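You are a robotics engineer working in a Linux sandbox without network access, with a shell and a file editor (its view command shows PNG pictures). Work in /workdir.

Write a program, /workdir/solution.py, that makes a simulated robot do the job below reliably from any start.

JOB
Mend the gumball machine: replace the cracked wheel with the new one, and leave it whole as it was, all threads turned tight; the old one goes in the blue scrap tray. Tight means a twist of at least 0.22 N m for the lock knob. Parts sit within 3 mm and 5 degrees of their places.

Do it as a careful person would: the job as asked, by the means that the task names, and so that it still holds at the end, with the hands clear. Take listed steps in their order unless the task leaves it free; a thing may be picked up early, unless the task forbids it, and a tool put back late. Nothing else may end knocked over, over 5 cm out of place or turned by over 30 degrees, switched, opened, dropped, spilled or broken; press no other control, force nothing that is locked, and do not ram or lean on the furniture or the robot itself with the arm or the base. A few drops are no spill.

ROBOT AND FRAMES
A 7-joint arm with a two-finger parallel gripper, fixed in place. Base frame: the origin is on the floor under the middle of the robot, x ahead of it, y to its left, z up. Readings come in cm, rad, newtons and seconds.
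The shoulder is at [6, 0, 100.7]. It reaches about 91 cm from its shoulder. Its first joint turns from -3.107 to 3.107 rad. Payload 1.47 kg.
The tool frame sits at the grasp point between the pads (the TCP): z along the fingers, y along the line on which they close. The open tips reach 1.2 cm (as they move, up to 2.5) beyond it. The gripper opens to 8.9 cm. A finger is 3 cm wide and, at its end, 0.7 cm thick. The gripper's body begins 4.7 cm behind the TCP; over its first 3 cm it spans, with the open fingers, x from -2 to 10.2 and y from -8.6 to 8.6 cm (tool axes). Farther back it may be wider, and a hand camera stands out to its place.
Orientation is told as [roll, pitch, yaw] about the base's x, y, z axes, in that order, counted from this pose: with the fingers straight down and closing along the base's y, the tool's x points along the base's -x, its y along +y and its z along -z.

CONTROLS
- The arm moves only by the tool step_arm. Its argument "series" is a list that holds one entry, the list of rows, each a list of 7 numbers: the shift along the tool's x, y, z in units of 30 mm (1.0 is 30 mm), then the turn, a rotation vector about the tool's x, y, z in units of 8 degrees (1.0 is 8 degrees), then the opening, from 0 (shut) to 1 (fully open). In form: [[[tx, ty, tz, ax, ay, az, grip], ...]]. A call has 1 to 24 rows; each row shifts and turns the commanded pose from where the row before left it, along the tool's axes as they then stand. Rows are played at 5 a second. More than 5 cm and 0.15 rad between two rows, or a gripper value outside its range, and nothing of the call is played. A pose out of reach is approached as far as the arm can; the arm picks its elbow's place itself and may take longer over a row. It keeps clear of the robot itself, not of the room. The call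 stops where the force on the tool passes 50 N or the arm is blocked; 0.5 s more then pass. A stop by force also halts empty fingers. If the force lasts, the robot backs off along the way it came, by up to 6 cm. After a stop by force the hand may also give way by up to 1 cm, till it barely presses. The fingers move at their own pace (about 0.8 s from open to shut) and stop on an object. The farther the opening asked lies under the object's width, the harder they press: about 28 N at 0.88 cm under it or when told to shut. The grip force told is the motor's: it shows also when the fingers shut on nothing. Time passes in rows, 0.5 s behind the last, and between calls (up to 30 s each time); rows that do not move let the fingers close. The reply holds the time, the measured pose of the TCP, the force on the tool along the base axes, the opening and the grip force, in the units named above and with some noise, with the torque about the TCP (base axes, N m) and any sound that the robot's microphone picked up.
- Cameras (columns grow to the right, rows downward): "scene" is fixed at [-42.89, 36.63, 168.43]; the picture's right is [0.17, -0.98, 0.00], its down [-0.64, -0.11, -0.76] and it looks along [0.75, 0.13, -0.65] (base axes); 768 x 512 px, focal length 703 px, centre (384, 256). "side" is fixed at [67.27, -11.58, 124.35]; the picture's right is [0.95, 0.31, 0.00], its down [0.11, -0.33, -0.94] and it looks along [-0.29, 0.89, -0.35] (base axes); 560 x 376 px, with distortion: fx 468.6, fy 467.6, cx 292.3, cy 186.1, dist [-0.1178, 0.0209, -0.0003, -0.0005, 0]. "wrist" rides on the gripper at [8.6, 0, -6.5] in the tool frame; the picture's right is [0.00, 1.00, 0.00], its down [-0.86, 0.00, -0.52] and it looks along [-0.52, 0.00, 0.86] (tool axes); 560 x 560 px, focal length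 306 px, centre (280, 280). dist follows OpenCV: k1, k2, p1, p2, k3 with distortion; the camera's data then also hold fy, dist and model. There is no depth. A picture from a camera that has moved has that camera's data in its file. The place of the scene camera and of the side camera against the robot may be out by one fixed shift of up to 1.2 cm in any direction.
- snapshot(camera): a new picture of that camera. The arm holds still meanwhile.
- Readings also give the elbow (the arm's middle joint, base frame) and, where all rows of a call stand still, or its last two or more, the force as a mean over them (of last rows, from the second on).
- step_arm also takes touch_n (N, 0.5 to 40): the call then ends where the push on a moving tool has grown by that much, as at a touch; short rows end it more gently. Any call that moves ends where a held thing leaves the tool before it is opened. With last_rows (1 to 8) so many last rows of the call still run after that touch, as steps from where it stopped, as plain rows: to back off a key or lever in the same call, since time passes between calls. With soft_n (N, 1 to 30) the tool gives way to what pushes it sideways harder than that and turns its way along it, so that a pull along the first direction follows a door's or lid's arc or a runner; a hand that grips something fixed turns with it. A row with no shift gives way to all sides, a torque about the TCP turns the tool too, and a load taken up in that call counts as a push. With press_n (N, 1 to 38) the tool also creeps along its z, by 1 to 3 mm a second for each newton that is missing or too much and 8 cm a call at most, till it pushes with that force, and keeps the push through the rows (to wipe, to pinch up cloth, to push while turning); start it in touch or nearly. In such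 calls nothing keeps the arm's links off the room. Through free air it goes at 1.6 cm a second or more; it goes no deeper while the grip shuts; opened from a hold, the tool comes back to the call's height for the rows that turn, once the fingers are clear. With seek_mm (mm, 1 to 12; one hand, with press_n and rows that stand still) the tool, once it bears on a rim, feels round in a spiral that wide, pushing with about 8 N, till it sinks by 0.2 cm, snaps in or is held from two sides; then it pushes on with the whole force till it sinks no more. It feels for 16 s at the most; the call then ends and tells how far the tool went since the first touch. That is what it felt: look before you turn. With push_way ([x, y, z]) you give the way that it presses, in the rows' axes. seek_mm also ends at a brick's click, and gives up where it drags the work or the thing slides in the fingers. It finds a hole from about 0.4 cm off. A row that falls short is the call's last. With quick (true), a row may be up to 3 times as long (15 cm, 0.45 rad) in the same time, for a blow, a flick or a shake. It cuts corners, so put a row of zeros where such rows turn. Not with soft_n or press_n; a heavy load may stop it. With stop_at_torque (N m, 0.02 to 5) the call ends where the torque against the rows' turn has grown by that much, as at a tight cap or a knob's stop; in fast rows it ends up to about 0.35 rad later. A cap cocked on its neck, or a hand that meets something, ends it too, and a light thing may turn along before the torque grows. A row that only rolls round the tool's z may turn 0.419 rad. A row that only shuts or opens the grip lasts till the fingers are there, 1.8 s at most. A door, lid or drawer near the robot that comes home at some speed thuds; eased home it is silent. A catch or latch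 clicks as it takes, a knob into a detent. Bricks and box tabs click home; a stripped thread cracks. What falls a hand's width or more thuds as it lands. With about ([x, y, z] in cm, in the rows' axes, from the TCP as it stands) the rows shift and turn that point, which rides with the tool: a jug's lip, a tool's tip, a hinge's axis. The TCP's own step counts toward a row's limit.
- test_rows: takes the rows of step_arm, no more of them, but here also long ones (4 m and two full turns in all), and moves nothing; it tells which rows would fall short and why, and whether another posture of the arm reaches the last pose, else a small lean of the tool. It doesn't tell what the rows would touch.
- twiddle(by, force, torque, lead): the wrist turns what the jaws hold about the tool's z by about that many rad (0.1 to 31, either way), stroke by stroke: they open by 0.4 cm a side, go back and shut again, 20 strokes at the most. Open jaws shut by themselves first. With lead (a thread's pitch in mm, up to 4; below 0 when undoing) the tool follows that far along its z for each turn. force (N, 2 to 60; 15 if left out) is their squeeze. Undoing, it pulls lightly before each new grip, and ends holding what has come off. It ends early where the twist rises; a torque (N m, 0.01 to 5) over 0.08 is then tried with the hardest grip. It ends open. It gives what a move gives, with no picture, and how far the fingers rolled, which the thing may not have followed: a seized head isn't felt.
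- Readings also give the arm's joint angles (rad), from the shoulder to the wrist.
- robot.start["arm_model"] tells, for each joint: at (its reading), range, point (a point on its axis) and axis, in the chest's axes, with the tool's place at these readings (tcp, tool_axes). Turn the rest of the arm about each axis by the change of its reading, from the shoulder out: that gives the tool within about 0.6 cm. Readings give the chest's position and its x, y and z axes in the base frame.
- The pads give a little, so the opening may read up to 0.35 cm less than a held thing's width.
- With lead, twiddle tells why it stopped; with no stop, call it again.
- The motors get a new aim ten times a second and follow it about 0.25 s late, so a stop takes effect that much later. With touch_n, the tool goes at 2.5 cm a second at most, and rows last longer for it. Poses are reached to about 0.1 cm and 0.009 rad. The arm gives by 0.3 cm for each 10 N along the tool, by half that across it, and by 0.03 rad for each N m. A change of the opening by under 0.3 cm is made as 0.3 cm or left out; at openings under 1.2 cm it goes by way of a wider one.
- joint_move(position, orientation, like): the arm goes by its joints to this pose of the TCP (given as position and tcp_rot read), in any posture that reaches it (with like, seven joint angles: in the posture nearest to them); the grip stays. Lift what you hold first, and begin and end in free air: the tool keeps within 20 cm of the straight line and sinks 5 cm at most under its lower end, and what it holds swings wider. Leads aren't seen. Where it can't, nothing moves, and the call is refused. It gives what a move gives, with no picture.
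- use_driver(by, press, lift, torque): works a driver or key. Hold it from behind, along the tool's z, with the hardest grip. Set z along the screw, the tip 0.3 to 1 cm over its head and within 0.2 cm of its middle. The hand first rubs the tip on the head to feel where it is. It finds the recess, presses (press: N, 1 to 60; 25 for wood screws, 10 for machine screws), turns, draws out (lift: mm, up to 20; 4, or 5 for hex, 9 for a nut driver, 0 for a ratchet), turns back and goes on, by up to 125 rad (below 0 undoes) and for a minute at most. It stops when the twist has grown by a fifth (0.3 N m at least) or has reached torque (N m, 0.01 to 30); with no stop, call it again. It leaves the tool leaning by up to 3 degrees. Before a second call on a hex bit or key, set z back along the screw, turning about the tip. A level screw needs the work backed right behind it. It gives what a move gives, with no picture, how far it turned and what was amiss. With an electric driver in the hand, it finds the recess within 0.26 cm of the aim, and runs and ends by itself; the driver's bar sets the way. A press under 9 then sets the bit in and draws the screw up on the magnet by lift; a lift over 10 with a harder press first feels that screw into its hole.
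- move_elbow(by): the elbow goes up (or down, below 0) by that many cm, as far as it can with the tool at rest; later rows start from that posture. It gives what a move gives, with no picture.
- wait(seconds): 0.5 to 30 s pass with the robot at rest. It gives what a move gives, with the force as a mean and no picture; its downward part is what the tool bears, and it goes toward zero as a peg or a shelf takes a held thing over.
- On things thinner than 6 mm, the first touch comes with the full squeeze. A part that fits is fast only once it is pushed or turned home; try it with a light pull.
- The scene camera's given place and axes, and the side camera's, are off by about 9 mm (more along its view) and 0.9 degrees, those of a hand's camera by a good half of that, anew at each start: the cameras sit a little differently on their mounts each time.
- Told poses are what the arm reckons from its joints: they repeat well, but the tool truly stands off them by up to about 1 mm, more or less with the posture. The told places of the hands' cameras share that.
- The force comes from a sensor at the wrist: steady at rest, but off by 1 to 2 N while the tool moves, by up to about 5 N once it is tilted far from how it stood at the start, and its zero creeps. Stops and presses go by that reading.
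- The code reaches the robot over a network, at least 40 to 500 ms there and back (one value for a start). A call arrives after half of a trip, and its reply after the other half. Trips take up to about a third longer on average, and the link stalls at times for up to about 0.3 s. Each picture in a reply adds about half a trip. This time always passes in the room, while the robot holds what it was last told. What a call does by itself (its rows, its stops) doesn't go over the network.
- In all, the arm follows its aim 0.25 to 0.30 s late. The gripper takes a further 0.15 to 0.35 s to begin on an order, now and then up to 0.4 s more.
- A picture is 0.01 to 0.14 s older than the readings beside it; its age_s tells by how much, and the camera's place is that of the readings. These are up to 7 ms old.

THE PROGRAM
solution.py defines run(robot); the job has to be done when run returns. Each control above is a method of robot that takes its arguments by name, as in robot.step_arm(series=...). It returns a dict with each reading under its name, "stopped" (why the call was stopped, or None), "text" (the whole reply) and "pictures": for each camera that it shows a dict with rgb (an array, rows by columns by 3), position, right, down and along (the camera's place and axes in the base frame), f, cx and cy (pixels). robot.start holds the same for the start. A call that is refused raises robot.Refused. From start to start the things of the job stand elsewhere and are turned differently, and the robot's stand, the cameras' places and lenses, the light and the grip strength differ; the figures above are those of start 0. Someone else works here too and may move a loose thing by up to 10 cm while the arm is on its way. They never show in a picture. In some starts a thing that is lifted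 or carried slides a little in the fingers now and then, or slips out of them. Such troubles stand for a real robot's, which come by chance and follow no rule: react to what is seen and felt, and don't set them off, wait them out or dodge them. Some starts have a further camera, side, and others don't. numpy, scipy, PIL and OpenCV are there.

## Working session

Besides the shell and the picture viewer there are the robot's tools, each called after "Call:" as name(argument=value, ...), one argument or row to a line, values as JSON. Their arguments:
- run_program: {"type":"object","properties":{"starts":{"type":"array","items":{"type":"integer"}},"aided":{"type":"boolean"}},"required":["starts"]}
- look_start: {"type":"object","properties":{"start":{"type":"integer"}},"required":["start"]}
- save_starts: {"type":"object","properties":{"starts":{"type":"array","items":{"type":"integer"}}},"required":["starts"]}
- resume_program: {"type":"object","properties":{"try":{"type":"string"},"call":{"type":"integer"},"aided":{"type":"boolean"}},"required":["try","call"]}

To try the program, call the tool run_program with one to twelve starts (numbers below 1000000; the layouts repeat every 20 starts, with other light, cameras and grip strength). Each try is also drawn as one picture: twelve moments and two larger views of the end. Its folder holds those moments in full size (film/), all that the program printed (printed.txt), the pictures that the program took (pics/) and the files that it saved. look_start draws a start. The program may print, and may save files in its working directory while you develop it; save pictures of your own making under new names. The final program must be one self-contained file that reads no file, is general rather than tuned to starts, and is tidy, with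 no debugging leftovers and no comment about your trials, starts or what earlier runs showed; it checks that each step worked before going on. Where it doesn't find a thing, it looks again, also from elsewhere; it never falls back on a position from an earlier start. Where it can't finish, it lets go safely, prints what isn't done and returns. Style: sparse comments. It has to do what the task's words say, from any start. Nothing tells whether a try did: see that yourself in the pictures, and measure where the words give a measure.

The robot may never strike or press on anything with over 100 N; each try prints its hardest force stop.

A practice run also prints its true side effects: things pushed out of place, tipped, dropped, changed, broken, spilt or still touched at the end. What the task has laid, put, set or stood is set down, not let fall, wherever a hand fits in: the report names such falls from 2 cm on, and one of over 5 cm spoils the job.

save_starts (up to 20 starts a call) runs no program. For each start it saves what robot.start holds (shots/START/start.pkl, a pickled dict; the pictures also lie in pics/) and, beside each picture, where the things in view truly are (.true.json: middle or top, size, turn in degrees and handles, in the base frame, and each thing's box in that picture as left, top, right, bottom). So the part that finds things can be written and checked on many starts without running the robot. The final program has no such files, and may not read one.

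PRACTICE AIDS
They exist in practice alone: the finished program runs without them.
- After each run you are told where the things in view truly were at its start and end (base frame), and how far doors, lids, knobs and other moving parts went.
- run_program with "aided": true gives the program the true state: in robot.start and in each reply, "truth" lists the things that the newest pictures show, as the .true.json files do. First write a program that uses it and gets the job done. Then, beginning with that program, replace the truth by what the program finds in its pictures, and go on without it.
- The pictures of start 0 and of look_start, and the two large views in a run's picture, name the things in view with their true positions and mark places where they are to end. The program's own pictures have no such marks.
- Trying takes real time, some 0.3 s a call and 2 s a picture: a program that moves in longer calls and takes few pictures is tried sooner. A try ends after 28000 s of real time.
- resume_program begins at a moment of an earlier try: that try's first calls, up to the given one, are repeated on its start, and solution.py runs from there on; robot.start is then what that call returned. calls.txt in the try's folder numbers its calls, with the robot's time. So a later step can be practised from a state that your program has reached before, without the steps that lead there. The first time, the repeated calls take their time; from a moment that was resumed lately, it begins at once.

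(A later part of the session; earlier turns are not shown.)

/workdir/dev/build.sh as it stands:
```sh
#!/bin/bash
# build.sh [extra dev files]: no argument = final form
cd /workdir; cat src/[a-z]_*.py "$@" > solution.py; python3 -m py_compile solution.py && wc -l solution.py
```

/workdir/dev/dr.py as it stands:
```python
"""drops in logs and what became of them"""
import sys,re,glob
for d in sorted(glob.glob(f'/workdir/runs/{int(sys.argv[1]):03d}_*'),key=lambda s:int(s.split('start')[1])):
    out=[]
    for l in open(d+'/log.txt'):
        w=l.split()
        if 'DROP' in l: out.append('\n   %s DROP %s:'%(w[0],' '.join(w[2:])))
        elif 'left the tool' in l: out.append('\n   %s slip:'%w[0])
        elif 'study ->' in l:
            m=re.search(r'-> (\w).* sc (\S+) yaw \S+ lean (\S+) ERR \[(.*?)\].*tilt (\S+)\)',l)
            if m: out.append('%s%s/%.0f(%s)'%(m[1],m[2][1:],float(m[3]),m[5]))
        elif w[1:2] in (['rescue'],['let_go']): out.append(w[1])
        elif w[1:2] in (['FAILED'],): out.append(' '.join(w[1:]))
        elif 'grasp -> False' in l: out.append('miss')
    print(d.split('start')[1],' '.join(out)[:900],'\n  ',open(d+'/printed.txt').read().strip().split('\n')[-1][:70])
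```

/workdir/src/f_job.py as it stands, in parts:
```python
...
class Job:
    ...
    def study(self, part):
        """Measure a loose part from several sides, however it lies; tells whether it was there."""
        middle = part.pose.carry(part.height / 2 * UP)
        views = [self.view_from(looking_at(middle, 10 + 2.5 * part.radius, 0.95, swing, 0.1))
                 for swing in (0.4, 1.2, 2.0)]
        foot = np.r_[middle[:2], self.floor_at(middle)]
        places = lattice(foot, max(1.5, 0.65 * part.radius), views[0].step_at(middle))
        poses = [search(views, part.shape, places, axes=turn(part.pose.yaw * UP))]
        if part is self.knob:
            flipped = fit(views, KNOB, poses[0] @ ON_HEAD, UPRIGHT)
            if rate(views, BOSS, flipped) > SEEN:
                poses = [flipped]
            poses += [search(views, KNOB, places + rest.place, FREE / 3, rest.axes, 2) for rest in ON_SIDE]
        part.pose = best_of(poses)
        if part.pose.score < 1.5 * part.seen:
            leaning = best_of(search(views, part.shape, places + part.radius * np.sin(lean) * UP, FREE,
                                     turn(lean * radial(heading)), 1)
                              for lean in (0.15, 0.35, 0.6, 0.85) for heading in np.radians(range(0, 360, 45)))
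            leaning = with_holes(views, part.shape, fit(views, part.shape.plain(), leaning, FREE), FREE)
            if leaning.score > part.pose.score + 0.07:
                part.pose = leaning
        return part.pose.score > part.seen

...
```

Call:
run_program(
  starts=[60,62,64,67,70,71,73,74,76,77],
  aided=true,
)

```text
start 60: the program ran to its end; ended at 797 s after 460 calls; force stops 0; side effects: gm knob was dropped, not set down; gm lid was dropped, not set down; picture: runs/044_start60/film.png
truly, at the start (base frame, cm): new wheel middle [38.5, 60.1, 75.0], turned -144.0 degrees; baffle plate middle [49.5, 50.2, 81.5], turned -45.0 degrees; clear globe middle [49.5, 50.2, 85.9], turned -45.0 degrees; globe lid middle [49.5, 50.2, 91.3], turned -45.0 degrees; lock knob middle [49.5, 50.2, 93.4], turned -45.0 degrees; cracked wheel middle [49.5, 50.2, 79.6], turned -45.0 degrees; blue scrap tray top [28.8, 71.4, 74.4], turned -28.0 degrees; drawer lock key middle [44.9, 0.8, 82.8], turned to 0.0 degrees (shut 0.0, open 90.0)
truly, at the end (base frame, cm): new wheel middle [39.4, 61.4, 75.0], turned -157.0 degrees; baffle plate middle [49.5, 50.2, 81.5], turned -45.0 degrees; clear globe middle [49.5, 50.2, 85.9], turned -45.0 degrees; globe lid middle [31.6, 57.2, 75.0], turned -32.0 degrees; lock knob middle [37.3, 51.9, 75.0], turned 149.0 degrees; cracked wheel middle [49.5, 50.2, 79.6], turned -45.0 degrees; blue scrap tray top [28.8, 71.4, 74.4], turned -28.0 degrees; blue scrap tray middle [28.8, 71.4, 75.1], turned -28.0 degrees; machine body middle [49.1, 49.8, 83.7], turned -45.0 degrees; gumball machine leaflet middle [65.9, 80.6, 87.3], turned -32.0 degrees; peg middle [6.3, 88.4, 74.6], turned 50.0 degrees;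 folded orange t-shirt middle [23.7, 97.9, 77.1], turned -44.0 degrees; folded orange t-shirt middle [22.9, 97.5, 75.0], turned -46.0 degrees
truly, parts that move: drawer lock key turns from 0 (shut) to 90 (open) degrees: 0 at the start, 0 to 0 on the way, 0 at the end
Once more, as the lock knob slipped out of the fingers.
Once more, as the lock knob slipped out of the fingers.
Once more, as the lock knob slipped out of the fingers.
Once more, as the lid slipped out of the fingers.
Once more, as the lid slipped out of the fingers.
end

start 62: the program ran to its end; ended at 655 s after 460 calls; force stops 0; side effects: none; picture: runs/044_start62/film.png
truly, at the start (base frame, cm): new wheel middle [30.4, 49.9, 75.0], turned 117.0 degrees; baffle plate middle [38.9, 39.6, 81.5], turned -45.0 degrees; clear globe middle [38.9, 39.6, 85.9], turned -45.0 degrees; globe lid middle [38.9, 39.6, 91.3], turned -45.0 degrees; lock knob middle [38.9, 39.6, 93.4], turned -45.0 degrees; cracked wheel middle [38.9, 39.6, 79.6], turned -45.0 degrees; blue scrap tray top [17.0, 61.8, 74.4], turned -19.0 degrees; drawer lock key middle [34.3, -9.8, 82.8], turned to 0.0 degrees (shut 0.0, open 90.0); machine body middle [38.5, 39.2, 83.7], turned -45.0 degrees; minus key middle [55.7, -14.9, 92.7], slid to -0.0 (shut 0.0, open 0.3); coin middle [43.1, -12.3, 82.1], turned 81.0 degrees; void key middle [54.5, -16.1, 92.7], slid to -0.0 (shut 0.0, open 0.3); escape key middle [57.0, -16.2, 93.1], slid to -0.0 (shut 0.0, open 0.3); coin middle [38.7, -14.9, 82.3], turned -117.0 degrees; number 0 key middle [51.8, -18.8, 92.7], slid to -0.0 (shut 0.0, open 0.3); refund key middle [55.8, -17.4, 93.1], slid to -0.0 (shut 0.0, open 0.3)
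truly, at the end (base frame, cm): new wheel middle [30.4, 49.9, 75.0], turned 117.0 degrees; baffle plate middle [38.9, 39.6, 81.5], turned -45.0 degrees; clear globe middle [38.9, 39.6, 85.9], turned -45.0 degrees; globe lid middle [42.0, 52.6, 75.0], turned 139.0 degrees; lock knob middle [23.0, 47.6, 75.0], turned 54.0 degrees; cracked wheel middle [38.9, 39.6, 79.6], turned -45.0 degrees; blue scrap tray top [17.0, 61.8, 74.4], turned -19.0 degrees; machine body middle [38.5, 39.2, 83.7], turned -45.0 degrees; gumball machine leaflet middle [52.7, 66.1, 87.3], turned -53.0 degrees; blue scrap tray middle [17.0, 61.8, 75.1], turned -19.0 degrees
truly, parts that move: drawer lock key turns from 0 (shut) to 90 (open) degrees: 0 at the start, 0 to 0 on the way, 0 at the end; minus key slides from 0 (shut) to 3 (open) mm: -0 at the start, -0 to -0 on the way, -0 at the end; void key slides from 0 (shut) to 3 (open) mm: -0 at the start, -0 to -0 on the way, -0 at the end; escape key slides from 0 (shut) to 3 (open) mm: -0 at the start, -0 to -0 on the way, -0 at the end; number 0 key slides from 0 (shut) to 3 (open) mm: -0 at the start, -0 to -0 on the way, -0 at the end; refund key slides from 0 (shut) to 3 (open) mm: -0 at the start, -0 to -0 on the way, -0 at the end
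Once more, as the lock knob slipped out of the fingers.
Once more, as the lock knob slipped out of the fingers.
Once more, as the lock knob slipped out of the fingers.
Once more, as the lid slipped out of the fingers.
Once more, as the lid slipped out of the fingers.
end

start 64: the program ran to its end; ended at 653 s after 486 calls; force stops 0; side effects: none; picture: runs/044_start64/film.png
truly, at the start (base frame, cm): new wheel middle [40.0, 61.2, 75.0], turned 146.0 degrees; baffle plate middle [49.5, 50.2, 81.5], turned -45.0 degrees; clear globe middle [49.5, 50.2, 85.9], turned -45.0 degrees; globe lid middle [49.5, 50.2, 91.3], turned -45.0 degrees; lock knob middle [49.5, 50.2, 93.4], turned -45.0 degrees; cracked wheel middle [49.5, 50.2, 79.6], turned -45.0 degrees; blue scrap tray top [31.1, 75.9, 74.4], turned -20.0 degrees
truly, at the end (base frame, cm): new wheel middle [49.6, 63.3, 75.0], turned 149.0 degrees; baffle plate middle [49.5, 50.2, 81.5], turned -45.0 degrees; clear globe middle [49.5, 50.2, 85.9], turned -45.0 degrees; globe lid middle [36.5, 53.3, 75.0], turned 31.0 degrees; lock knob middle [30.4, 57.2, 75.0], turned -165.0 degrees; cracked wheel middle [49.5, 50.2, 79.6], turned -45.0 degrees; blue scrap tray top [31.1, 75.9, 74.4], turned -20.0 degrees; machine body middle [49.1, 49.8, 83.7], turned -45.0 degrees; blue scrap tray middle [31.1, 75.9, 75.1], turned -20.0 degrees; gumball machine leaflet middle [61.6, 81.2, 87.3], turned -46.0 degrees
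Once more, as the lock knob slipped out of the fingers.
Once more, as the lock knob slipped out of the fingers.
Once more, as the lock knob slipped out of the fingers.
Once more, as the lid slipped out of the fingers.
Once more, as the lid slipped out of the fingers.
end

start 67: the program ran to its end; ended at 1026 s after 597 calls; force stops 1, the hardest at 50 N; side effects: gm knob on the floor; gm knob was dropped, not set down; gm lid was dropped, not set down; picture: runs/044_start67/film.png
truly, at the start (base frame, cm): new wheel middle [34.7, 52.2, 75.0], turned 113.0 degrees; baffle plate middle [42.4, 43.1, 81.5], turned -45.0 degrees; clear globe middle [42.4, 43.1, 85.9], turned -45.0 degrees; globe lid middle [42.4, 43.1, 91.3], turned -45.0 degrees; lock knob middle [42.4, 43.1, 93.4], turned -45.0 degrees; cracked wheel middle [42.4, 43.1, 79.6], turned -45.0 degrees; blue scrap tray top [26.0, 67.1, 74.4], turned -10.0 degrees; machine body middle [42.0, 42.8, 83.7], turned -45.0 degrees
truly, at the end (base frame, cm): new wheel middle [34.7, 52.2, 75.0], turned 113.0 degrees; baffle plate middle [42.4, 43.1, 81.5], turned -45.0 degrees; clear globe middle [42.4, 43.1, 85.9], turned -45.0 degrees; globe lid middle [20.5, 55.3, 75.0], turned -15.0 degrees; lock knob middle [55.5, 7.9, 1.0], turned -175.0 degrees; cracked wheel middle [42.4, 43.1, 79.6], turned -45.0 degrees; blue scrap tray top [26.0, 67.1, 74.4], turned -10.0 degrees; blue scrap tray middle [26.0, 67.1, 75.1], turned -10.0 degrees; machine body middle [42.0, 42.8, 83.7], turned -45.0 degrees; peg middle [-0.7, 81.3, 74.6], turned 50.0 degrees; folded orange t-shirt middle [16.7, 90.8, 77.1], turned -44.0 degrees; folded orange t-shirt middle [15.8, 90.4, 75.0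], turned -46.0 degrees; gumball machine leaflet middle [60.2, 75.5, 87.3], turned -37.0 degrees
truly, parts that move: drawer lock key turns from 0 (shut) to 90 (open) degrees: 0 at the start, 0 to 0 on the way, 0 at the end; minus key slides from 0 (shut) to 3 (open) mm: -0 at the start, -0 to -0 on the way, -0 at the end; void key slides from 0 (shut) to 3 (open) mm: -0 at the start, -0 to -0 on the way, -0 at the end
Once more, as the lock knob slipped out of the fingers.
Once more, as the lock knob slipped out of the fingers.
Once more, as the lock knob slipped out of the fingers.
FAILED lock knob the lock knob is not to be seen
Once more, as the lid slipped out of the fingers.
Once more, as the lid slipped out of the fingers.
end

start 70: the program ran to its end; ended at 791 s after 519 calls; force stops 0; side effects: gm lid on the floor; gm knob was dropped, not set down; gm lid was dropped, not set down; picture: runs/044_start70/film.png
truly, at the start (base frame, cm): new wheel middle [36.3, 62.8, 75.0], turned -57.0 degrees; baffle plate middle [46.0, 53.7, 81.5], turned -45.0 degrees; clear globe middle [46.0, 53.7, 85.9], turned -45.0 degrees; globe lid middle [46.0, 53.7, 91.3], turned -45.0 degrees; lock knob middle [46.0, 53.7, 93.4], turned -45.0 degrees; cracked wheel middle [46.0, 53.7, 79.6], turned -45.0 degrees; blue scrap tray top [29.6, 77.8, 74.4], turned -52.0 degrees; drawer lock key middle [41.4, 4.3, 82.8], turned to 0.0 degrees (shut 0.0, open 90.0); coin middle [50.2, 1.8, 82.1], turned 81.0 degrees; coin middle [45.8, -0.7, 82.3], turned -117.0 degrees; minus key middle [62.8, -0.8, 92.7], slid to -0.0 (shut 0.0, open 0.3); void key middle [61.6, -2.0, 92.7], slid to -0.0 (shut 0.0, open 0.3); coin middle [42.6, -2.0, 82.1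], turned 79.0 degrees; number 0 key middle [58.9, -4.6, 92.7], slid to -0.0 (shut 0.0, open 0.3); coin middle [46.5, -1.9, 82.1], turned -81.0 degrees; double zero key middle [57.1, -6.5, 92.7], slid to -0.0 (shut 0.0, open 0.3)
truly, at the end (base frame, cm): new wheel middle [36.3, 62.8, 75.0], turned -57.0 degrees; baffle plate middle [45.9, 53.7, 81.5], turned -45.0 degrees; clear globe middle [45.9, 53.7, 85.9], turned -45.0 degrees; globe lid middle [49.8, 91.7, 1.0], turned 46.0 degrees; lock knob middle [40.8, 59.0, 75.3], turned -176.0 degrees; cracked wheel middle [45.9, 53.7, 79.6], turned -45.0 degrees; blue scrap tray top [29.6, 77.8, 74.4], turned -52.0 degrees; blue scrap tray middle [29.6, 77.8, 75.1], turned -52.0 degrees; machine body middle [45.6, 53.4, 83.7], turned -45.0 degrees; gumball machine leaflet middle [64.5, 86.3, 87.3], turned -58.0 degrees; folded orange t-shirt middle [20.2, 101.4, 77.1], turned -44.0 degrees; folded orange t-shirt middle [19.4, 101.0, 75.0], turned -46.0 degrees
truly, parts that move: drawer lock key turns from 0 (shut) to 90 (open) degrees: 0 at the start, 0 to 0 on the way, 0 at the end; minus key slides from 0 (shut) to 3 (open) mm: -0 at the start, -0 to -0 on the way, -0 at the end; void key slides from 0 (shut) to 3 (open) mm: -0 at the start, -0 to -0 on the way, -0 at the end; number 0 key slides from 0 (shut) to 3 (open) mm: -0 at the start, -0 to -0 on the way, -0 at the end; double zero key slides from 0 (shut) to 3 (open) mm: -0 at the start, -0 to -0 on the way, -0 at the end; escape key slides from 0 (shut) to 3 (open) mm: -0 at the start, -0 to -0 on the way, -0 at the end
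Once more, as the lock knob slipped out of the fingers.
Once more, as the hand cannot get at the lock knob.
FAILED lock knob the hand cannot get at the lock knob
Once more, as the lid slipped out of the fingers.
Once more, as the lid slipped out of the fingers.
Once more, as the lid could not be picked up.
FAILED lid the lid is not to be seen
end

start 71: the program ran to its end; ended at 1365 s after 995 calls; force stops 0; side effects: gm knob was dropped, not set down; gm lid was dropped, not set down; picture: runs/044_start71/film.png
truly, at the start (base frame, cm): new wheel middle [18.7, 43.2, 75.0], turned -180.0 degrees; baffle plate middle [38.9, 32.5, 81.5], turned -45.0 degrees; clear globe middle [38.9, 32.5, 85.9], turned -45.0 degrees; globe lid middle [38.9, 32.5, 91.3], turned -45.0 degrees; lock knob middle [38.9, 32.5, 93.4], turned -45.0 degrees; cracked wheel middle [38.9, 32.5, 79.6], turned -45.0 degrees; blue scrap tray top [26.7, 54.4, 74.4], turned -48.0 degrees; machine body middle [38.5, 32.1, 83.7], turned -45.0 degrees
truly, at the end (base frame, cm): new wheel middle [18.7, 43.2, 75.0], turned -180.0 degrees; baffle plate middle [38.9, 32.5, 81.5], turned -45.0 degrees; clear globe middle [38.9, 32.5, 85.9], turned -45.0 degrees; globe lid middle [47.0, 32.4, 75.1], turned 132.0 degrees; lock knob middle [48.9, 41.6, 75.0], turned 162.0 degrees; cracked wheel middle [38.9, 32.5, 79.6], turned -45.0 degrees; blue scrap tray top [26.7, 54.4, 74.4], turned -48.0 degrees; machine body middle [38.5, 32.1, 83.7], turned -45.0 degrees; gumball machine leaflet middle [52.1, 62.1, 87.3], turned -41.0 degrees; blue scrap tray middle [26.7, 54.4, 75.1], turned -48.0 degrees
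truly, parts that move: drawer lock key turns from 0 (shut) to 90 (open) degrees: 0 at the start, 0 to 0 on the way, 0 at the end
Once more, as the lock knob slipped out of the fingers.
Once more, as the lock knob slipped out of the fingers.
Once more, as the lock knob slipped out of the fingers.
Once more, as the lid slipped out of the fingers.
Once more, as the lid slipped out of the fingers.
Once more, as the lid is not to be seen.
FAILED lid the hand cannot get at the lid
end

start 73: the program ran to its end; ended at 742 s after 555 calls; force stops 0; side effects: none; picture: runs/044_start73/film.png
truly, at the start (base frame, cm): new wheel middle [29.3, 55.0, 75.0], turned -147.0 degrees; baffle plate middle [38.9, 46.7, 81.5], turned -45.0 degrees; clear globe middle [38.9, 46.7, 85.9], turned -45.0 degrees; globe lid middle [38.9, 46.7, 91.3], turned -45.0 degrees; lock knob middle [38.9, 46.7, 93.4], turned -45.0 degrees; cracked wheel middle [38.9, 46.7, 79.6], turned -45.0 degrees; blue scrap tray top [15.6, 66.1, 74.4], turned -44.0 degrees; machine body middle [38.5, 46.3, 83.7], turned -45.0 degrees
truly, at the end (base frame, cm): new wheel middle [29.3, 55.0, 75.0], turned -147.0 degrees; baffle plate middle [38.5, 46.6, 81.5], turned -41.0 degrees; clear globe middle [38.5, 46.6, 85.9], turned -41.0 degrees; globe lid middle [51.9, 49.6, 75.0], turned -72.0 degrees; lock knob middle [23.9, 51.7, 75.0], turned 171.0 degrees; cracked wheel middle [38.5, 46.6, 79.6], turned -41.0 degrees; blue scrap tray top [15.6, 66.1, 74.4], turned -44.0 degrees; machine body middle [38.1, 46.2, 83.7], turned -41.0 degrees; gumball machine leaflet middle [53.4, 76.8, 87.3], turned -48.0 degrees; blue scrap tray middle [15.6, 66.1, 75.1], turned -44.0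 degrees
Once more, as the lock knob slipped out of the fingers.
Once more, as the lock knob slipped out of the fingers.
Once more, as the lock knob slipped out of the fingers.
Once more, as the lock knob slipped out of the fingers.
Once more, as the lid slipped out of the fingers.
Once more, as the lid slipped out of the fingers.
end

start 74: the program ran to its end; ended at 641 s after 404 calls; force stops 0; side effects: gm lid was dropped, not set down; gm knob was dropped, not set down; picture: runs/044_start74/film.png
truly, at the start (base frame, cm): new wheel middle [27.0, 45.4, 75.0], turned 114.0 degrees; baffle plate middle [35.3, 36.1, 81.5], turned -45.0 degrees; clear globe middle [35.3, 36.1, 85.9], turned -45.0 degrees; globe lid middle [35.3, 36.1, 91.3], turned -45.0 degrees; lock knob middle [35.3, 36.1, 93.4], turned -45.0 degrees; cracked wheel middle [35.3, 36.1, 79.6], turned -45.0 degrees; blue scrap tray top [15.7, 62.1, 74.4], turned -55.0 degrees; minus key middle [52.2, -18.4, 92.7], slid to -0.0 (shut 0.0, open 0.3); void key middle [51.0, -19.7, 92.7], slid to -0.0 (shut 0.0, open 0.3); drawer lock key middle [30.8, -13.4, 82.8], turned to 0.0 degrees (shut 0.0, open 90.0); escape key middle [53.5, -19.7, 93.1], slid to -0.0 (shut 0.0, open 0.3); refund key middle [52.3, -21.0, 93.1], slid to -0.0 (shut 0.0, open 0.3); number 0 key middle [48.3, -22.3, 92.7], slid to -0.0 (shut 0.0, open 0.3); coin middle [39.6, -15.8, 82.1], turned 81.0 degrees; paid in key middle [54.8, -21.1, 93.6], slid to -0.0 (shut 0.0, open 0.3); number 1 key middle [50.2, -23.0, 93.2], slid to -0.0 (shut 0.0, open 0.3)
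truly, at the end (base frame, cm): new wheel middle [26.9, 45.4, 75.0], turned 116.0 degrees; baffle plate middle [35.3, 36.1, 81.5], turned -44.0 degrees; clear globe middle [35.3, 36.1, 85.9], turned -44.0 degrees; globe lid middle [24.5, 44.4, 75.9], turned 139.0 degrees; lock knob middle [19.4, 43.0, 75.0], turned 59.0 degrees; cracked wheel middle [35.3, 36.1, 79.6], turned -44.0 degrees; blue scrap tray top [15.3, 62.6, 74.4], turned -55.0 degrees; machine body middle [34.9, 35.7, 83.7], turned -44.0 degrees; gumball machine leaflet middle [53.6, 68.9, 87.3], turned -42.0 degrees
truly, parts that move: minus key slides from 0 (shut) to 3 (open) mm: -0 at the start, -0 to -0 on the way, -0 at the end; void key slides from 0 (shut) to 3 (open) mm: -0 at the start, -0 to -0 on the way, -0 at the end; drawer lock key turns from 0 (shut) to 90 (open) degrees: 0 at the start, 0 to 0 on the way, 0 at the end; escape key slides from 0 (shut) to 3 (open) mm: -0 at the start, -0 to -0 on the way, -0 at the end; refund key slides from 0 (shut) to 3 (open) mm: -0 at the start, -0 to -0 on the way, -0 at the end; number 0 key slides from 0 (shut) to 3 (open) mm: -0 at the start, -0 to -0 on the way, -0 at the end; paid in key slides from 0 (shut) to 3 (open) mm: -0 at the start, -0 to -0 on the way, -0 at the end; number 1 key slides from 0 (shut) to 3 (open) mm: -0 at the start, -0 to -0 on the way, -0 at the end
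Once more, as the lock knob slipped out of the fingers.
Once more, as the lock knob slipped out of the fingers.
Once more, as the lock knob slipped out of the fingers.
Once more, as the lid slipped out of the fingers.
FAILED lid the lid is not to be seen
end

start 76: the program ran to its end; ended at 552 s after 360 calls; force stops 0; side effects: gm knob on the floor; gm lid was dropped, not set down; gm knob was dropped, not set down; picture: runs/044_start76/film.png
truly, at the start (base frame, cm): new wheel middle [30.7, 41.4, 75.0], turned -42.0 degrees; baffle plate middle [46.0, 32.5, 81.5], turned -45.0 degrees; clear globe middle [46.0, 32.5, 85.9], turned -45.0 degrees; globe lid middle [46.0, 32.5, 91.3], turned -45.0 degrees; lock knob middle [46.0, 32.5, 93.4], turned -45.0 degrees; cracked wheel middle [46.0, 32.5, 79.6], turned -45.0 degrees; blue scrap tray top [26.6, 58.0, 74.4], turned -59.0 degrees; peg middle [2.8, 70.7, 74.6], turned 50.0 degrees; blue scrap tray middle [26.6, 58.0, 75.1], turned -59.0 degrees
truly, at the end (base frame, cm): new wheel middle [30.6, 41.3, 75.0], turned -41.0 degrees; baffle plate middle [46.0, 32.5, 81.5], turned -45.0 degrees; clear globe middle [46.0, 32.5, 85.9], turned -45.0 degrees; globe lid middle [31.0, 41.6, 76.6], turned -38.0 degrees; lock knob middle [32.8, -94.0, 1.0], turned 57.0 degrees; cracked wheel middle [46.0, 32.5, 79.6], turned -45.0 degrees; blue scrap tray top [26.6, 58.0, 74.4], turned -59.0 degrees; blue scrap tray middle [26.6, 58.0, 75.1], turned -59.0 degrees; gumball machine leaflet middle [63.8, 65.9, 87.3], turned -34.0 degrees; machine body middle [45.6, 32.1, 83.7], turned -45.0 degrees; folded orange t-shirt middle [20.2, 80.2, 77.1], turned -44.0 degrees; folded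 orange t-shirt middle [19.4, 79.8, 75.0], turned -46.0 degrees
truly, parts that move: drawer lock key turns from 0 (shut) to 90 (open) degrees: 0 at the start, 0 to 0 on the way, 0 at the end
Once more, as the lock knob slipped out of the fingers.
Once more, as the lock knob slipped out of the fingers.
Once more, as the lock knob slipped out of the fingers.
FAILED lock knob the lock knob is not to be seen
Once more, as the lid slipped out of the fingers.
FAILED lid the lid is not to be seen
end

start 77: the program ran to its end; ended at 840 s after 516 calls; force stops 0; side effects: gm knob was dropped, not set down; gm lid was dropped, not set down; picture: runs/044_start77/film.png
truly, at the start (base frame, cm): new wheel middle [32.1, 48.9, 75.0], turned 43.0 degrees; baffle plate middle [38.9, 39.6, 81.5], turned -45.0 degrees; clear globe middle [38.9, 39.6, 85.9], turned -45.0 degrees; globe lid middle [38.9, 39.6, 91.3], turned -45.0 degrees; lock knob middle [38.9, 39.6, 93.4], turned -45.0 degrees; cracked wheel middle [38.9, 39.6, 79.6], turned -45.0 degrees; blue scrap tray top [13.2, 58.2, 74.4], turned -49.0 degrees; machine body middle [38.5, 39.2, 83.7], turned -45.0 degrees; blue scrap tray middle [13.2, 58.2, 75.1], turned -49.0 degrees
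truly, at the end (base frame, cm): new wheel middle [32.1, 49.0, 75.0], turned 42.0 degrees; baffle plate middle [38.9, 39.6, 81.5], turned -45.0 degrees; clear globe middle [38.9, 39.6, 85.9], turned -45.0 degrees; globe lid middle [21.7, 49.7, 75.0], turned 46.0 degrees; lock knob middle [15.6, 12.3, 5.6], turned -136.0 degrees; blue scrap tray top [13.2, 58.2, 74.4], turned -49.0 degrees; blue scrap tray middle [13.2, 58.2, 75.1], turned -49.0 degrees; machine body middle [38.5, 39.2, 83.7], turned -45.0 degrees; gumball machine leaflet middle [52.7, 67.5, 87.3], turned -28.0 degrees; folded orange t-shirt middle [13.1, 87.3, 77.1], turned -44.0 degrees; peg middle [-4.3, 77.8, 74.6], turned 50.0 degrees; folded orange t-shirt middle [12.3, 86.9, 75.0], turned -46.0 degrees
truly, parts that move: drawer lock key turns from 0 (shut) to 90 (open) degrees: 0 at the start, 0 to 0 on the way, 0 at the end; minus key slides from 0 (shut) to 3 (open) mm: -0 at the start, -0 to -0 on the way, -0 at the end
Once more, as the lock knob slipped out of the fingers.
Once more, as the lock knob slipped out of the fingers.
FAILED lock knob the lock knob is not to be seen
Once more, as the lid slipped out of the fingers.
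Once more, as the lid slipped out of the fingers.
end
```

```bash
cd /workdir; python3 dev/dr.py 44 | cut -c1-230
```

```text
60 
   192 DROP lock knob off rod 10.2 h 12.7: T.67/0(0) T.64/0(0) rescue T.68/0(0) 
   346 DROP lock knob off rod 9.0 h 17.5: F.26/85(85) F.27/0(85) T.58/85(85) rescue T.67/0(0) 
   522 DROP lock knob off rod 11.1 h 7.9: T.65/0(0) 
   610 DROP lid off rod 15.3 h 10.0: T.83/0(0) 
   694 DROP lid off rod 11.6 h 15.8: T.77/21(21) rescue T.82/0(0) 
   end
62 
   152 DROP lock knob off rod 12.9 h 12.0: T.76/0(0) T.70/0(0) rescue T.67/0(0) 
   276 DROP lock knob off rod 13.3 h 10.4: T.75/0(0) T.75/0(0) rescue T.70/0(0) 
   401 DROP lock knob off rod 10.9 h 14.3: T.67/0(0) T.66/0(0) rescue T.71/0(0) 
   525 DROP lid off rod 11.9 h 10.9: T.82/0(0) 
   597 DROP lid off rod 11.5 h 11.4: T.83/0(0) 
   end
64 
   153 DROP lock knob off rod 16.0 h 9.3: T.67/0(0) 
   218 DROP lock knob off rod 6.5 h 19.7: T.40/0(85) T.42/86(85) rescue T.57/85(85) T.55/85(85) rescue T.67/0(0) 
   388 DROP lock knob off rod 9.2 h 16.5: T.57/0(0) T.57/0(0) rescue T.70/0(0) 
   505 DROP lid off rod 11.5 h 11.8: T.84/0(0) 
   565 DROP lid off rod 9.9 h 16.4: T.83/0(0) T.84/0(0) rescue T.82/0(0) 
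   end
67 
   186 DROP lock knob off rod 16.3 h 10.5: T.66/180(180) rescue T.53/85(85) T.52/85(85) rescue T.68/0(0) 
   394 DROP lock knob off rod 12.9 h 12.3: T.65/0(0) T.65/0(0) rescue T.66/0(0) 
   543 DROP lock knob off rod 10.1 h 16.6: F.38/21(180) F.28/52(180) F.26/86(180) F.21/84(180) F.27/86(180) F.35/45(180) F.23/85(180) F.32/84(180) F.27/48(180) F.23/86(180) F.37/38(180) F.29/85(180) F.23/85(180) F.21/86(180) FAILE
   889 DROP lid off rod 18.4 h 15.2: T.82/0(0) 
   966 DROP lid off rod 22.7 h 7.5: T.83/0(0) 
   end
70 
   160 DROP lock knob off rod 6.7 h 19.4: T.72/36(38) rescue let_go rescue FAILED lock knob the hand cannot get at the lock knob let_go 
   207 DROP lid off rod 9.2 h 20.0: T.84/0(0) 
   274 DROP lid off rod 9.7 h 16.1: F.33/0(180) T.42/6(180) rescue miss F.36/0(177) T.42/8(177) rescue miss F.31/0(180) T.42/20(180) rescue miss F.35/17(180) F.35/0(180) T.41/21(180) rescue miss F.33/18(180) T.42/8(180) rescue mis
   629 slip: miss F.11/0(180) F.36/0(180) F.17/0(180) T.41/10(180) rescue miss F.34/0(180) T.44/18(180) rescue miss F.08/0(0) FAILED lid the lid is not to be seen let_go 
   end
71 
   150 DROP lock knob off rod 6.5 h 20.5: F.21/86(0) T.62/0(0) T.59/0(0) rescue T.65/0(0) 
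   300 DROP lock knob off rod 10.3 h 13.0: T.42/15(0) rescue T.62/0(0) T.63/0(0) rescue T.68/0(0) 
   450 DROP lock knob off rod 6.2 h 20.3: F.22/85(180) T.61/180(180) rescue T.51/85(85) T.53/85(85) rescue T.63/0(0) 
   627 DROP lid off rod 9.0 h 19.2: T.70/0(0) T.69/0(0) rescue T.79/0(0) 
   748 DROP lid off rod 13.0 h 11.4: T.41/19(180) rescue miss T.42/19(180) rescue miss F.37/20(180) T.44/20(180) rescue miss F.28/0(180) F.37/20(180) F.37/14(180) F.26/48(180) F.36/0(180) T.40/16(180) rescue miss F.37/9(180) F.37/
   end
73 
   154 DROP lock knob off rod 13.8 h 7.9: T.74/0(0) 
   218 DROP lock knob off rod 13.1 h 8.3: T.72/0(0) T.74/0(0) rescue T.72/0(0) 
   338 DROP lock knob off rod 10.1 h 15.3: T.63/0(0) T.64/0(0) rescue T.72/0(0) 
   437 slip: F.24/85(0) T.67/0(0) 
   519 DROP lid off rod 13.0 h 19.4: T.82/0(0) T.81/0(0) rescue T.85/0(0) 
   641 DROP lid off rod 12.6 h 10.2: T.81/0(0) T.80/0(0) rescue T.85/0(0) 
   end
74 
   170 DROP lock knob off rod 14.2 h 9.2: F.27/48(0) F.20/85(0) F.25/85(0) F.37/16(0) T.66/0(0) 
   314 DROP lock knob off rod 6.7 h 20.3: T.61/180(180) rescue T.56/86(85) rescue T.72/0(0) 
   479 DROP lock knob off rod 12.6 h 10.8: F.23/86(0) T.68/0(0) 
   569 DROP lid off rod 18.2 h 14.9: F.14/0(133) F.16/0(133) FAILED lid the lid is not to be seen let_go 
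   end
76 
   147 DROP lock knob off rod 6.5 h 18.8: T.59/0(0) 
   223 DROP lock knob off rod 10.5 h 15.0: T.53/0(0) T.51/0(0) rescue T.60/0(0) 
   346 DROP lock knob off rod 8.7 h 16.8: F.24/86(180) F.37/84(180) F.23/84(180) F.23/85(180) F.13/85(180) F.30/86(180) F.21/85(180) FAILED lock knob the lock knob is not to be seen let_go 
   514 DROP lid off rod 16.4 h 18.5: FAILED lid the lid is not to be seen let_go 
   end
77 
   173 DROP lock knob off rod 10.0 h 12.8: T.60/0(0) T.60/0(0) rescue T.61/0(0) 
   310 DROP lock knob off rod 4.7 h 20.4: F.18/85(180) F.27/85(180) F.23/83(180) F.19/86(180) F.38/19(180) F.19/0(180) F.25/85(180) F.28/85(180) F.34/86(180) F.24/85(180) F.30/85(180) F.33/86(180) FAILED lock knob the lock knob is
   607 DROP lid off rod 14.4 h 14.3: T.75/9(8) rescue T.73/0(0) 
   730 DROP lid off rod 12.4 h 17.6: T.77/8(7) rescue T.56/0(0) 
   end
```

```bash
cd /workdir; python3 - <<'E'
import sys; sys.path.insert(0,'dev'); from sub import *
sub('f','''            if leaning.score > part.pose.score + 0.07:''','''            if leaning.score > max(part.pose.score + 0.07, 1.3 * part.seen):''')
E
dev/build.sh dev/tail.py
```

```text
1684 solution.py
```

Call:
run_program(
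  starts=[48,51,53,57,80,81,82,83,84,85,86,87],
  aided=true,
)

```text
start 48: the program ran to its end; ended at 1095 s after 643 calls; force stops 0; side effects: none; picture: runs/045_start48/film.png
truly, at the start (base frame, cm): new wheel middle [46.4, 42.3, 75.0], turned -47.0 degrees; baffle plate middle [49.5, 29.0, 81.5], turned -45.0 degrees; clear globe middle [49.5, 29.0, 85.9], turned -45.0 degrees; globe lid middle [49.5, 29.0, 91.3], turned -45.0 degrees; lock knob middle [49.5, 29.0, 93.4], turned -45.0 degrees; cracked wheel middle [49.5, 29.0, 79.6], turned -45.0 degrees; blue scrap tray top [33.1, 53.0, 74.4], turned -22.0 degrees; blue scrap tray middle [33.1, 53.0, 75.1], turned -22.0 degrees; machine body middle [49.1, 28.6, 83.7], turned -45.0 degrees
truly, at the end (base frame, cm): new wheel middle [49.5, 29.0, 79.6], turned -45.0 degrees; baffle plate middle [49.5, 29.0, 81.5], turned -45.0 degrees; clear globe middle [49.5, 29.0, 85.9], turned -45.0 degrees; globe lid middle [49.5, 29.0, 91.3], turned -47.0 degrees; lock knob middle [49.5, 29.0, 93.4], turned 111.0 degrees; cracked wheel middle [33.4, 53.1, 75.4], turned -15.0 degrees; blue scrap tray top [33.1, 53.0, 74.4], turned -22.0 degrees; machine body middle [49.1, 28.6, 83.7], turned -45.0 degrees; blue scrap tray middle [33.1, 53.0, 75.1], turned -22.0 degrees
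Once more, as the lock knob slipped out of the fingers.
Once more, as the lock knob slipped out of the fingers.
The machine is mended.

start 51: the program ran to its end; ended at 780 s after 467 calls; force stops 0; side effects: none; picture: runs/045_start51/film.png
truly, at the start (base frame, cm): new wheel middle [18.7, 43.2, 75.0], turned -180.0 degrees; baffle plate middle [38.9, 32.5, 81.5], turned -45.0 degrees; clear globe middle [38.9, 32.5, 85.9], turned -45.0 degrees; globe lid middle [38.9, 32.5, 91.3], turned -45.0 degrees; lock knob middle [38.9, 32.5, 93.4], turned -45.0 degrees; cracked wheel middle [38.9, 32.5, 79.6], turned -45.0 degrees; blue scrap tray top [26.7, 54.4, 74.4], turned -48.0 degrees
truly, at the end (base frame, cm): new wheel middle [38.9, 32.5, 79.6], turned -164.0 degrees; baffle plate middle [38.9, 32.5, 81.5], turned -45.0 degrees; clear globe middle [38.9, 32.4, 85.9], turned -44.0 degrees; globe lid middle [38.9, 32.5, 91.3], turned -44.0 degrees; lock knob middle [38.9, 32.5, 93.4], turned 80.0 degrees; cracked wheel middle [27.0, 54.4, 75.4], turned -25.0 degrees; blue scrap tray top [26.7, 54.4, 74.4], turned -48.0 degrees; machine body middle [38.5, 32.1, 83.7], turned -45.0 degrees; blue scrap tray middle [26.7, 54.4, 75.1], turned -48.0 degrees
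The machine is mended.

start 53: the program ran to its end; ended at 857 s after 504 calls; force stops 0; side effects: none; picture: runs/045_start53/film.png
truly, at the start (base frame, cm): new wheel middle [29.3, 55.0, 75.0], turned -147.0 degrees; baffle plate middle [38.9, 46.7, 81.5], turned -45.0 degrees; clear globe middle [38.9, 46.7, 85.9], turned -45.0 degrees; globe lid middle [38.9, 46.7, 91.3], turned -45.0 degrees; lock knob middle [38.9, 46.7, 93.4], turned -45.0 degrees; cracked wheel middle [38.9, 46.7, 79.6], turned -45.0 degrees; blue scrap tray top [15.6, 66.1, 74.4], turned -44.0 degrees; drawer lock key middle [34.3, -2.8, 82.8], turned to 0.0 degrees (shut 0.0, open 90.0); number 0 key middle [51.8, -11.7, 92.7], slid to -0.0 (shut 0.0, open 0.3); double zero key middle [50.0, -13.5, 92.7], slid to -0.0 (shut 0.0, open 0.3); void key middle [54.5, -9.1, 92.7], slid to -0.0 (shut 0.0, open 0.3); minus key middle [55.7, -7.8, 92.7], slid to -0.0 (shut 0.0, open 0.3); department 1 key middle [47.8, -15.8, 92.7], slid to -0.0 (shut 0.0, open 0.3); department 2 key middle [46.5, -17.0, 92.7], slid to -0.0 (shut 0.0, open 0.3); coin middle [37.6, -7.1, 82.1], turned -58.0 degrees; number 1 key middle [53.8, -12.4, 93.2], slid to -0.0 (shut 0.0, open 0.3)
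truly, at the end (base frame, cm): new wheel middle [38.9, 46.6, 79.6], turned -163.0 degrees; baffle plate middle [38.8, 46.7, 81.5], turned -46.0 degrees; clear globe middle [38.9, 46.6, 85.9], turned -44.0 degrees; globe lid middle [38.9, 46.7, 91.3], turned -43.0 degrees; lock knob middle [38.8, 46.7, 93.4], turned 80.0 degrees; cracked wheel middle [15.9, 66.3, 75.4], turned -12.0 degrees; blue scrap tray top [15.6, 66.1, 74.4], turned -44.0 degrees; machine body middle [38.5, 46.3, 83.7], turned -44.0 degrees
truly, parts that move: drawer lock key turns from 0 (shut) to 90 (open) degrees: 0 at the start, 0 to 0 on the way, 0 at the end; number 0 key slides from 0 (shut) to 3 (open) mm: -0 at the start, -0 to -0 on the way, -0 at the end; double zero key slides from 0 (shut) to 3 (open) mm: -0 at the start, -0 to -0 on the way, -0 at the end; void key slides from 0 (shut) to 3 (open) mm: -0 at the start, -0 to -0 on the way, -0 at the end; minus key slides from 0 (shut) to 3 (open) mm: -0 at the start, -0 to -0 on the way, -0 at the end; department 1 key slides from 0 (shut) to 3 (open) mm: -0 at the start, -0 to -0 on the way, -0 at the end; department 2 key slides from 0 (shut) to 3 (open) mm: -0 at the start, -0 to -0 on the way, -0 at the end; number 1 key slides from 0 (shut) to 3 (open) mm: -0 at the start, -0 to -0 on the way, -0 at the end
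The machine is mended.

start 57: the program ran to its end; ended at 704 s after 466 calls; force stops 0; side effects: none; picture: runs/045_start57/film.png
truly, at the start (base frame, cm): new wheel middle [32.1, 48.9, 75.0], turned 43.0 degrees; baffle plate middle [38.9, 39.6, 81.5], turned -45.0 degrees; clear globe middle [38.9, 39.6, 85.9], turned -45.0 degrees; globe lid middle [38.9, 39.6, 91.3], turned -45.0 degrees; lock knob middle [38.9, 39.6, 93.4], turned -45.0 degrees; cracked wheel middle [38.9, 39.6, 79.6], turned -45.0 degrees; blue scrap tray top [13.2, 58.2, 74.4], turned -49.0 degrees
truly, at the end (base frame, cm): new wheel middle [38.9, 39.6, 79.6], turned 75.0 degrees; baffle plate middle [38.9, 39.6, 81.5], turned -46.0 degrees; clear globe middle [38.8, 39.5, 85.9], turned -44.0 degrees; globe lid middle [38.9, 39.6, 91.3], turned -44.0 degrees; lock knob middle [38.9, 39.6, 93.4], turned 58.0 degrees; cracked wheel middle [13.4, 58.1, 75.4], turned -82.0 degrees; blue scrap tray top [13.2, 58.2, 74.4], turned -49.0 degrees; machine body middle [38.5, 39.2, 83.7], turned -45.0 degrees
The machine is mended.

start 80: the program ran to its end; ended at 694 s after 448 calls; force stops 0; side effects: none; picture: runs/045_start80/film.png
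truly, at the start (base frame, cm): new wheel middle [38.5, 60.1, 75.0], turned -144.0 degrees; baffle plate middle [49.5, 50.2, 81.5], turned -45.0 degrees; clear globe middle [49.5, 50.2, 85.9], turned -45.0 degrees; globe lid middle [49.5, 50.2, 91.3], turned -45.0 degrees; lock knob middle [49.5, 50.2, 93.4], turned -45.0 degrees; cracked wheel middle [49.5, 50.2, 79.6], turned -45.0 degrees; blue scrap tray top [28.8, 71.4, 74.4], turned -28.0 degrees
truly, at the end (base frame, cm): new wheel middle [49.5, 50.2, 79.6], turned -165.0 degrees; baffle plate middle [49.5, 50.2, 81.5], turned -45.0 degrees; clear globe middle [49.5, 50.2, 85.9], turned -45.0 degrees; globe lid middle [49.5, 50.2, 91.3], turned -44.0 degrees; lock knob middle [49.5, 50.2, 93.4], turned 28.0 degrees; cracked wheel middle [29.1, 71.5, 75.4], turned -22.0 degrees; blue scrap tray top [28.8, 71.4, 74.4], turned -28.0 degrees; machine body middle [49.1, 49.8, 83.7], turned -45.0 degrees
The machine is mended.

start 81: the program ran to its end; ended at 887 s after 464 calls; force stops 0; side effects: none; picture: runs/045_start81/film.png
truly, at the start (base frame, cm): new wheel middle [46.5, 51.1, 75.0], turned 172.0 degrees; baffle plate middle [53.0, 39.6, 81.5], turned -45.0 degrees; clear globe middle [53.0, 39.6, 85.9], turned -45.0 degrees; globe lid middle [53.0, 39.6, 91.3], turned -45.0 degrees; lock knob middle [53.0, 39.6, 93.4], turned -45.0 degrees; cracked wheel middle [53.0, 39.6, 79.6], turned -45.0 degrees; blue scrap tray top [29.9, 62.1, 74.4], turned -33.0 degrees
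truly, at the end (base frame, cm): new wheel middle [52.9, 39.6, 79.6], turned -165.0 degrees; baffle plate middle [53.0, 39.6, 81.5], turned -45.0 degrees; clear globe middle [52.9, 39.6, 85.9], turned -46.0 degrees; globe lid middle [53.0, 39.6, 91.3], turned -45.0 degrees; lock knob middle [52.9, 39.6, 93.4], turned 89.0 degrees; cracked wheel middle [30.2, 61.9, 75.4], turned -56.0 degrees; blue scrap tray top [29.9, 62.1, 74.4], turned -33.0 degrees; machine body middle [52.5, 39.2, 83.7], turned -45.0 degrees
The machine is mended.

start 82: the program ran to its end; ended at 736 s after 469 calls; force stops 0; side effects: none; picture: runs/045_start82/film.png
truly, at the start (base frame, cm): new wheel middle [30.4, 49.9, 75.0], turned 117.0 degrees; baffle plate middle [38.9, 39.6, 81.5], turned -45.0 degrees; clear globe middle [38.9, 39.6, 85.9], turned -45.0 degrees; globe lid middle [38.9, 39.6, 91.3], turned -45.0 degrees; lock knob middle [38.9, 39.6, 93.4], turned -45.0 degrees; cracked wheel middle [38.9, 39.6, 79.6], turned -45.0 degrees; blue scrap tray top [17.0, 61.8, 74.4], turned -19.0 degrees
truly, at the end (base frame, cm): new wheel middle [38.9, 39.6, 79.6], turned 77.0 degrees; baffle plate middle [38.9, 39.6, 81.5], turned -46.0 degrees; clear globe middle [38.9, 39.5, 85.9], turned -45.0 degrees; globe lid middle [38.9, 39.6, 91.3], turned 25.0 degrees; lock knob middle [38.9, 39.6, 93.4], turned 86.0 degrees; cracked wheel middle [17.3, 61.6, 75.4], turned -61.0 degrees; blue scrap tray top [17.0, 61.8, 74.4], turned -19.0 degrees; machine body middle [38.5, 39.2, 83.7], turned -45.0 degrees
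The machine is mended.

start 83: the program ran to its end; ended at 862 s after 463 calls; force stops 0; side effects: none; picture: runs/045_start83/film.png
truly, at the start (base frame, cm): new wheel middle [26.0, 42.6, 75.0], turned 10.0 degrees; baffle plate middle [42.4, 36.1, 81.5], turned -45.0 degrees; clear globe middle [42.4, 36.1, 85.9], turned -45.0 degrees; globe lid middle [42.4, 36.1, 91.3], turned -45.0 degrees; lock knob middle [42.4, 36.1, 93.4], turned -45.0 degrees; cracked wheel middle [42.4, 36.1, 79.6], turned -45.0 degrees; blue scrap tray top [29.3, 59.3, 74.4], turned -39.0 degrees; machine body middle [42.0, 35.7, 83.7], turned -45.0 degrees; blue scrap tray middle [29.3, 59.3, 75.1], turned -39.0 degrees
truly, at the end (base frame, cm): new wheel middle [42.3, 36.0, 79.6], turned 77.0 degrees; baffle plate middle [42.2, 36.1, 81.5], turned -44.0 degrees; clear globe middle [42.3, 36.1, 85.9], turned -41.0 degrees; globe lid middle [42.3, 36.1, 91.3], turned -41.0 degrees; lock knob middle [42.3, 36.1, 93.4], turned 46.0 degrees; cracked wheel middle [29.5, 59.4, 75.4], turned -20.0 degrees; blue scrap tray top [29.3, 59.3, 74.4], turned -39.0 degrees; machine body middle [41.9, 35.7, 83.7], turned -43.0 degrees; blue scrap tray middle [29.3, 59.3, 75.1], turned -39.0 degrees
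The machine is mended.

start 84: the program ran to its end; ended at 735 s after 502 calls; force stops 0; side effects: none; picture: runs/045_start84/film.png
truly, at the start (base frame, cm): new wheel middle [40.0, 61.2, 75.0], turned 146.0 degrees; baffle plate middle [49.5, 50.2, 81.5], turned -45.0 degrees; clear globe middle [49.5, 50.2, 85.9], turned -45.0 degrees; globe lid middle [49.5, 50.2, 91.3], turned -45.0 degrees; lock knob middle [49.5, 50.2, 93.4], turned -45.0 degrees; cracked wheel middle [49.5, 50.2, 79.6], turned -45.0 degrees; blue scrap tray top [31.1, 75.9, 74.4], turned -20.0 degrees; drawer lock key middle [44.9, 0.8, 82.8], turned to 0.0 degrees (shut 0.0, open 90.0); coin middle [48.2, -3.6, 82.1], turned -58.0 degrees; coin middle [46.2, -5.6, 82.1], turned 79.0 degrees; coin middle [49.3, -4.3, 82.3], turned -117.0 degrees; coin middle [53.7, -1.7, 82.1], turned 81.0 degrees; coin middle [46.6, -7.1, 82.3], turned 45.0 degrees; coin middle [50.0, -5.4, 82.1], turned -81.0 degrees; double zero key middle [60.6, -10.0, 92.7], slid to -0.0 (shut 0.0, open 0.3); number 0 key middle [62.4, -8.2, 92.7], slid to -0.0 (shut 0.0, open 0.3)
truly, at the end (base frame, cm): new wheel middle [49.6, 50.2, 79.6], turned -166.0 degrees; baffle plate middle [49.5, 50.2, 81.5], turned -46.0 degrees; clear globe middle [49.6, 50.2, 85.9], turned -45.0 degrees; globe lid middle [49.6, 50.2, 91.3], turned -44.0 degrees; lock knob middle [49.5, 50.2, 93.4], turned 76.0 degrees; cracked wheel middle [31.2, 76.1, 75.4], turned 3.0 degrees; blue scrap tray top [31.1, 75.9, 74.4], turned -20.0 degrees; machine body middle [49.1, 49.8, 83.7], turned -45.0 degrees
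truly, parts that move: drawer lock key turns from 0 (shut) to 90 (open) degrees: 0 at the start, 0 to 0 on the way, 0 at the end; double zero key slides from 0 (shut) to 3 (open) mm: -0 at the start, -0 to -0 on the way, -0 at the end; number 0 key slides from 0 (shut) to 3 (open) mm: -0 at the start, -0 to -0 on the way, -0 at the end
The machine is mended.

start 85: the program ran to its end; ended at 824 s after 468 calls; force stops 0; side effects: none; picture: runs/045_start85/film.png
truly, at the start (base frame, cm): new wheel middle [36.2, 36.0, 75.0], turned -44.0 degrees; baffle plate middle [49.5, 29.0, 81.5], turned -45.0 degrees; clear globe middle [49.5, 29.0, 85.9], turned -45.0 degrees; globe lid middle [49.5, 29.0, 91.3], turned -45.0 degrees; lock knob middle [49.5, 29.0, 93.4], turned -45.0 degrees; cracked wheel middle [49.5, 29.0, 79.6], turned -45.0 degrees; blue scrap tray top [33.4, 52.8, 74.4], turned -20.0 degrees
truly, at the end (base frame, cm): new wheel middle [49.4, 29.0, 79.6], turned -42.0 degrees; baffle plate middle [49.4, 29.0, 81.5], turned -43.0 degrees; clear globe middle [49.4, 29.0, 85.9], turned -48.0 degrees; globe lid middle [49.4, 29.0, 91.3], turned -48.0 degrees; lock knob middle [49.4, 29.0, 93.4], turned 44.0 degrees; cracked wheel middle [33.8, 53.0, 75.4], turned -14.0 degrees; blue scrap tray top [33.4, 52.8, 74.4], turned -20.0 degrees; machine body middle [49.0, 28.6, 83.7], turned -44.0 degrees; blue scrap tray middle [33.4, 52.8, 75.1], turned -20.0 degrees
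The machine is mended.

start 86: the program ran to its end; ended at 719 s after 498 calls; force stops 0; side effects: none; picture: runs/045_start86/film.png
truly, at the start (base frame, cm): new wheel middle [25.4, 56.8, 75.0], turned -77.0 degrees; baffle plate middle [35.4, 43.1, 81.5], turned -45.0 degrees; clear globe middle [35.4, 43.1, 85.9], turned -45.0 degrees; globe lid middle [35.4, 43.1, 91.3], turned -45.0 degrees; lock knob middle [35.4, 43.1, 93.4], turned -45.0 degrees; cracked wheel middle [35.4, 43.1, 79.6], turned -45.0 degrees; blue scrap tray top [8.7, 63.5, 74.4], turned -44.0 degrees; machine body middle [35.0, 42.7, 83.7], turned -45.0 degrees
truly, at the end (base frame, cm): new wheel middle [35.4, 43.1, 79.6], turned -165.0 degrees; baffle plate middle [35.3, 43.1, 81.5], turned -44.0 degrees; clear globe middle [35.3, 43.1, 85.9], turned -52.0 degrees; globe lid middle [35.4, 43.1, 91.3], turned -41.0 degrees; lock knob middle [35.3, 43.1, 93.4], turned 65.0 degrees; cracked wheel middle [9.0, 63.7, 75.4], turned -19.0 degrees; blue scrap tray top [8.7, 63.5, 74.4], turned -44.0 degrees; machine body middle [35.0, 42.7, 83.7], turned -45.0 degrees
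Once more, as the lid slipped out of the fingers.
Once more, as the baffle plate slipped out of the fingers.
The machine is mended.

start 87: the program ran to its end; ended at 709 s after 452 calls; force stops 0; side effects: none; picture: runs/045_start87/film.png
truly, at the start (base frame, cm): new wheel middle [34.7, 52.2, 75.0], turned 113.0 degrees; baffle plate middle [42.4, 43.1, 81.5], turned -45.0 degrees; clear globe middle [42.4, 43.1, 85.9], turned -45.0 degrees; globe lid middle [42.4, 43.1, 91.3], turned -45.0 degrees; lock knob middle [42.4, 43.1, 93.4], turned -45.0 degrees; cracked wheel middle [42.4, 43.1, 79.6], turned -45.0 degrees; blue scrap tray top [26.0, 67.1, 74.4], turned -10.0 degrees; machine body middle [42.0, 42.8, 83.7], turned -45.0 degrees; blue scrap tray middle [26.0, 67.1, 75.1], turned -10.0 degrees
truly, at the end (base frame, cm): new wheel middle [42.4, 43.2, 79.6], turned 76.0 degrees; baffle plate middle [42.4, 43.1, 81.5], turned -45.0 degrees; clear globe middle [42.3, 43.1, 85.9], turned -39.0 degrees; globe lid middle [42.4, 43.2, 91.3], turned -43.0 degrees; lock knob middle [42.4, 43.2, 93.4], turned 77.0 degrees; cracked wheel middle [26.2, 67.4, 75.4], turned -21.0 degrees; blue scrap tray top [26.0, 67.1, 74.4], turned -10.0 degrees; machine body middle [42.0, 42.8, 83.7], turned -45.0 degrees
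Once more, as the globe slipped out of the fingers.
The machine is mended.
```

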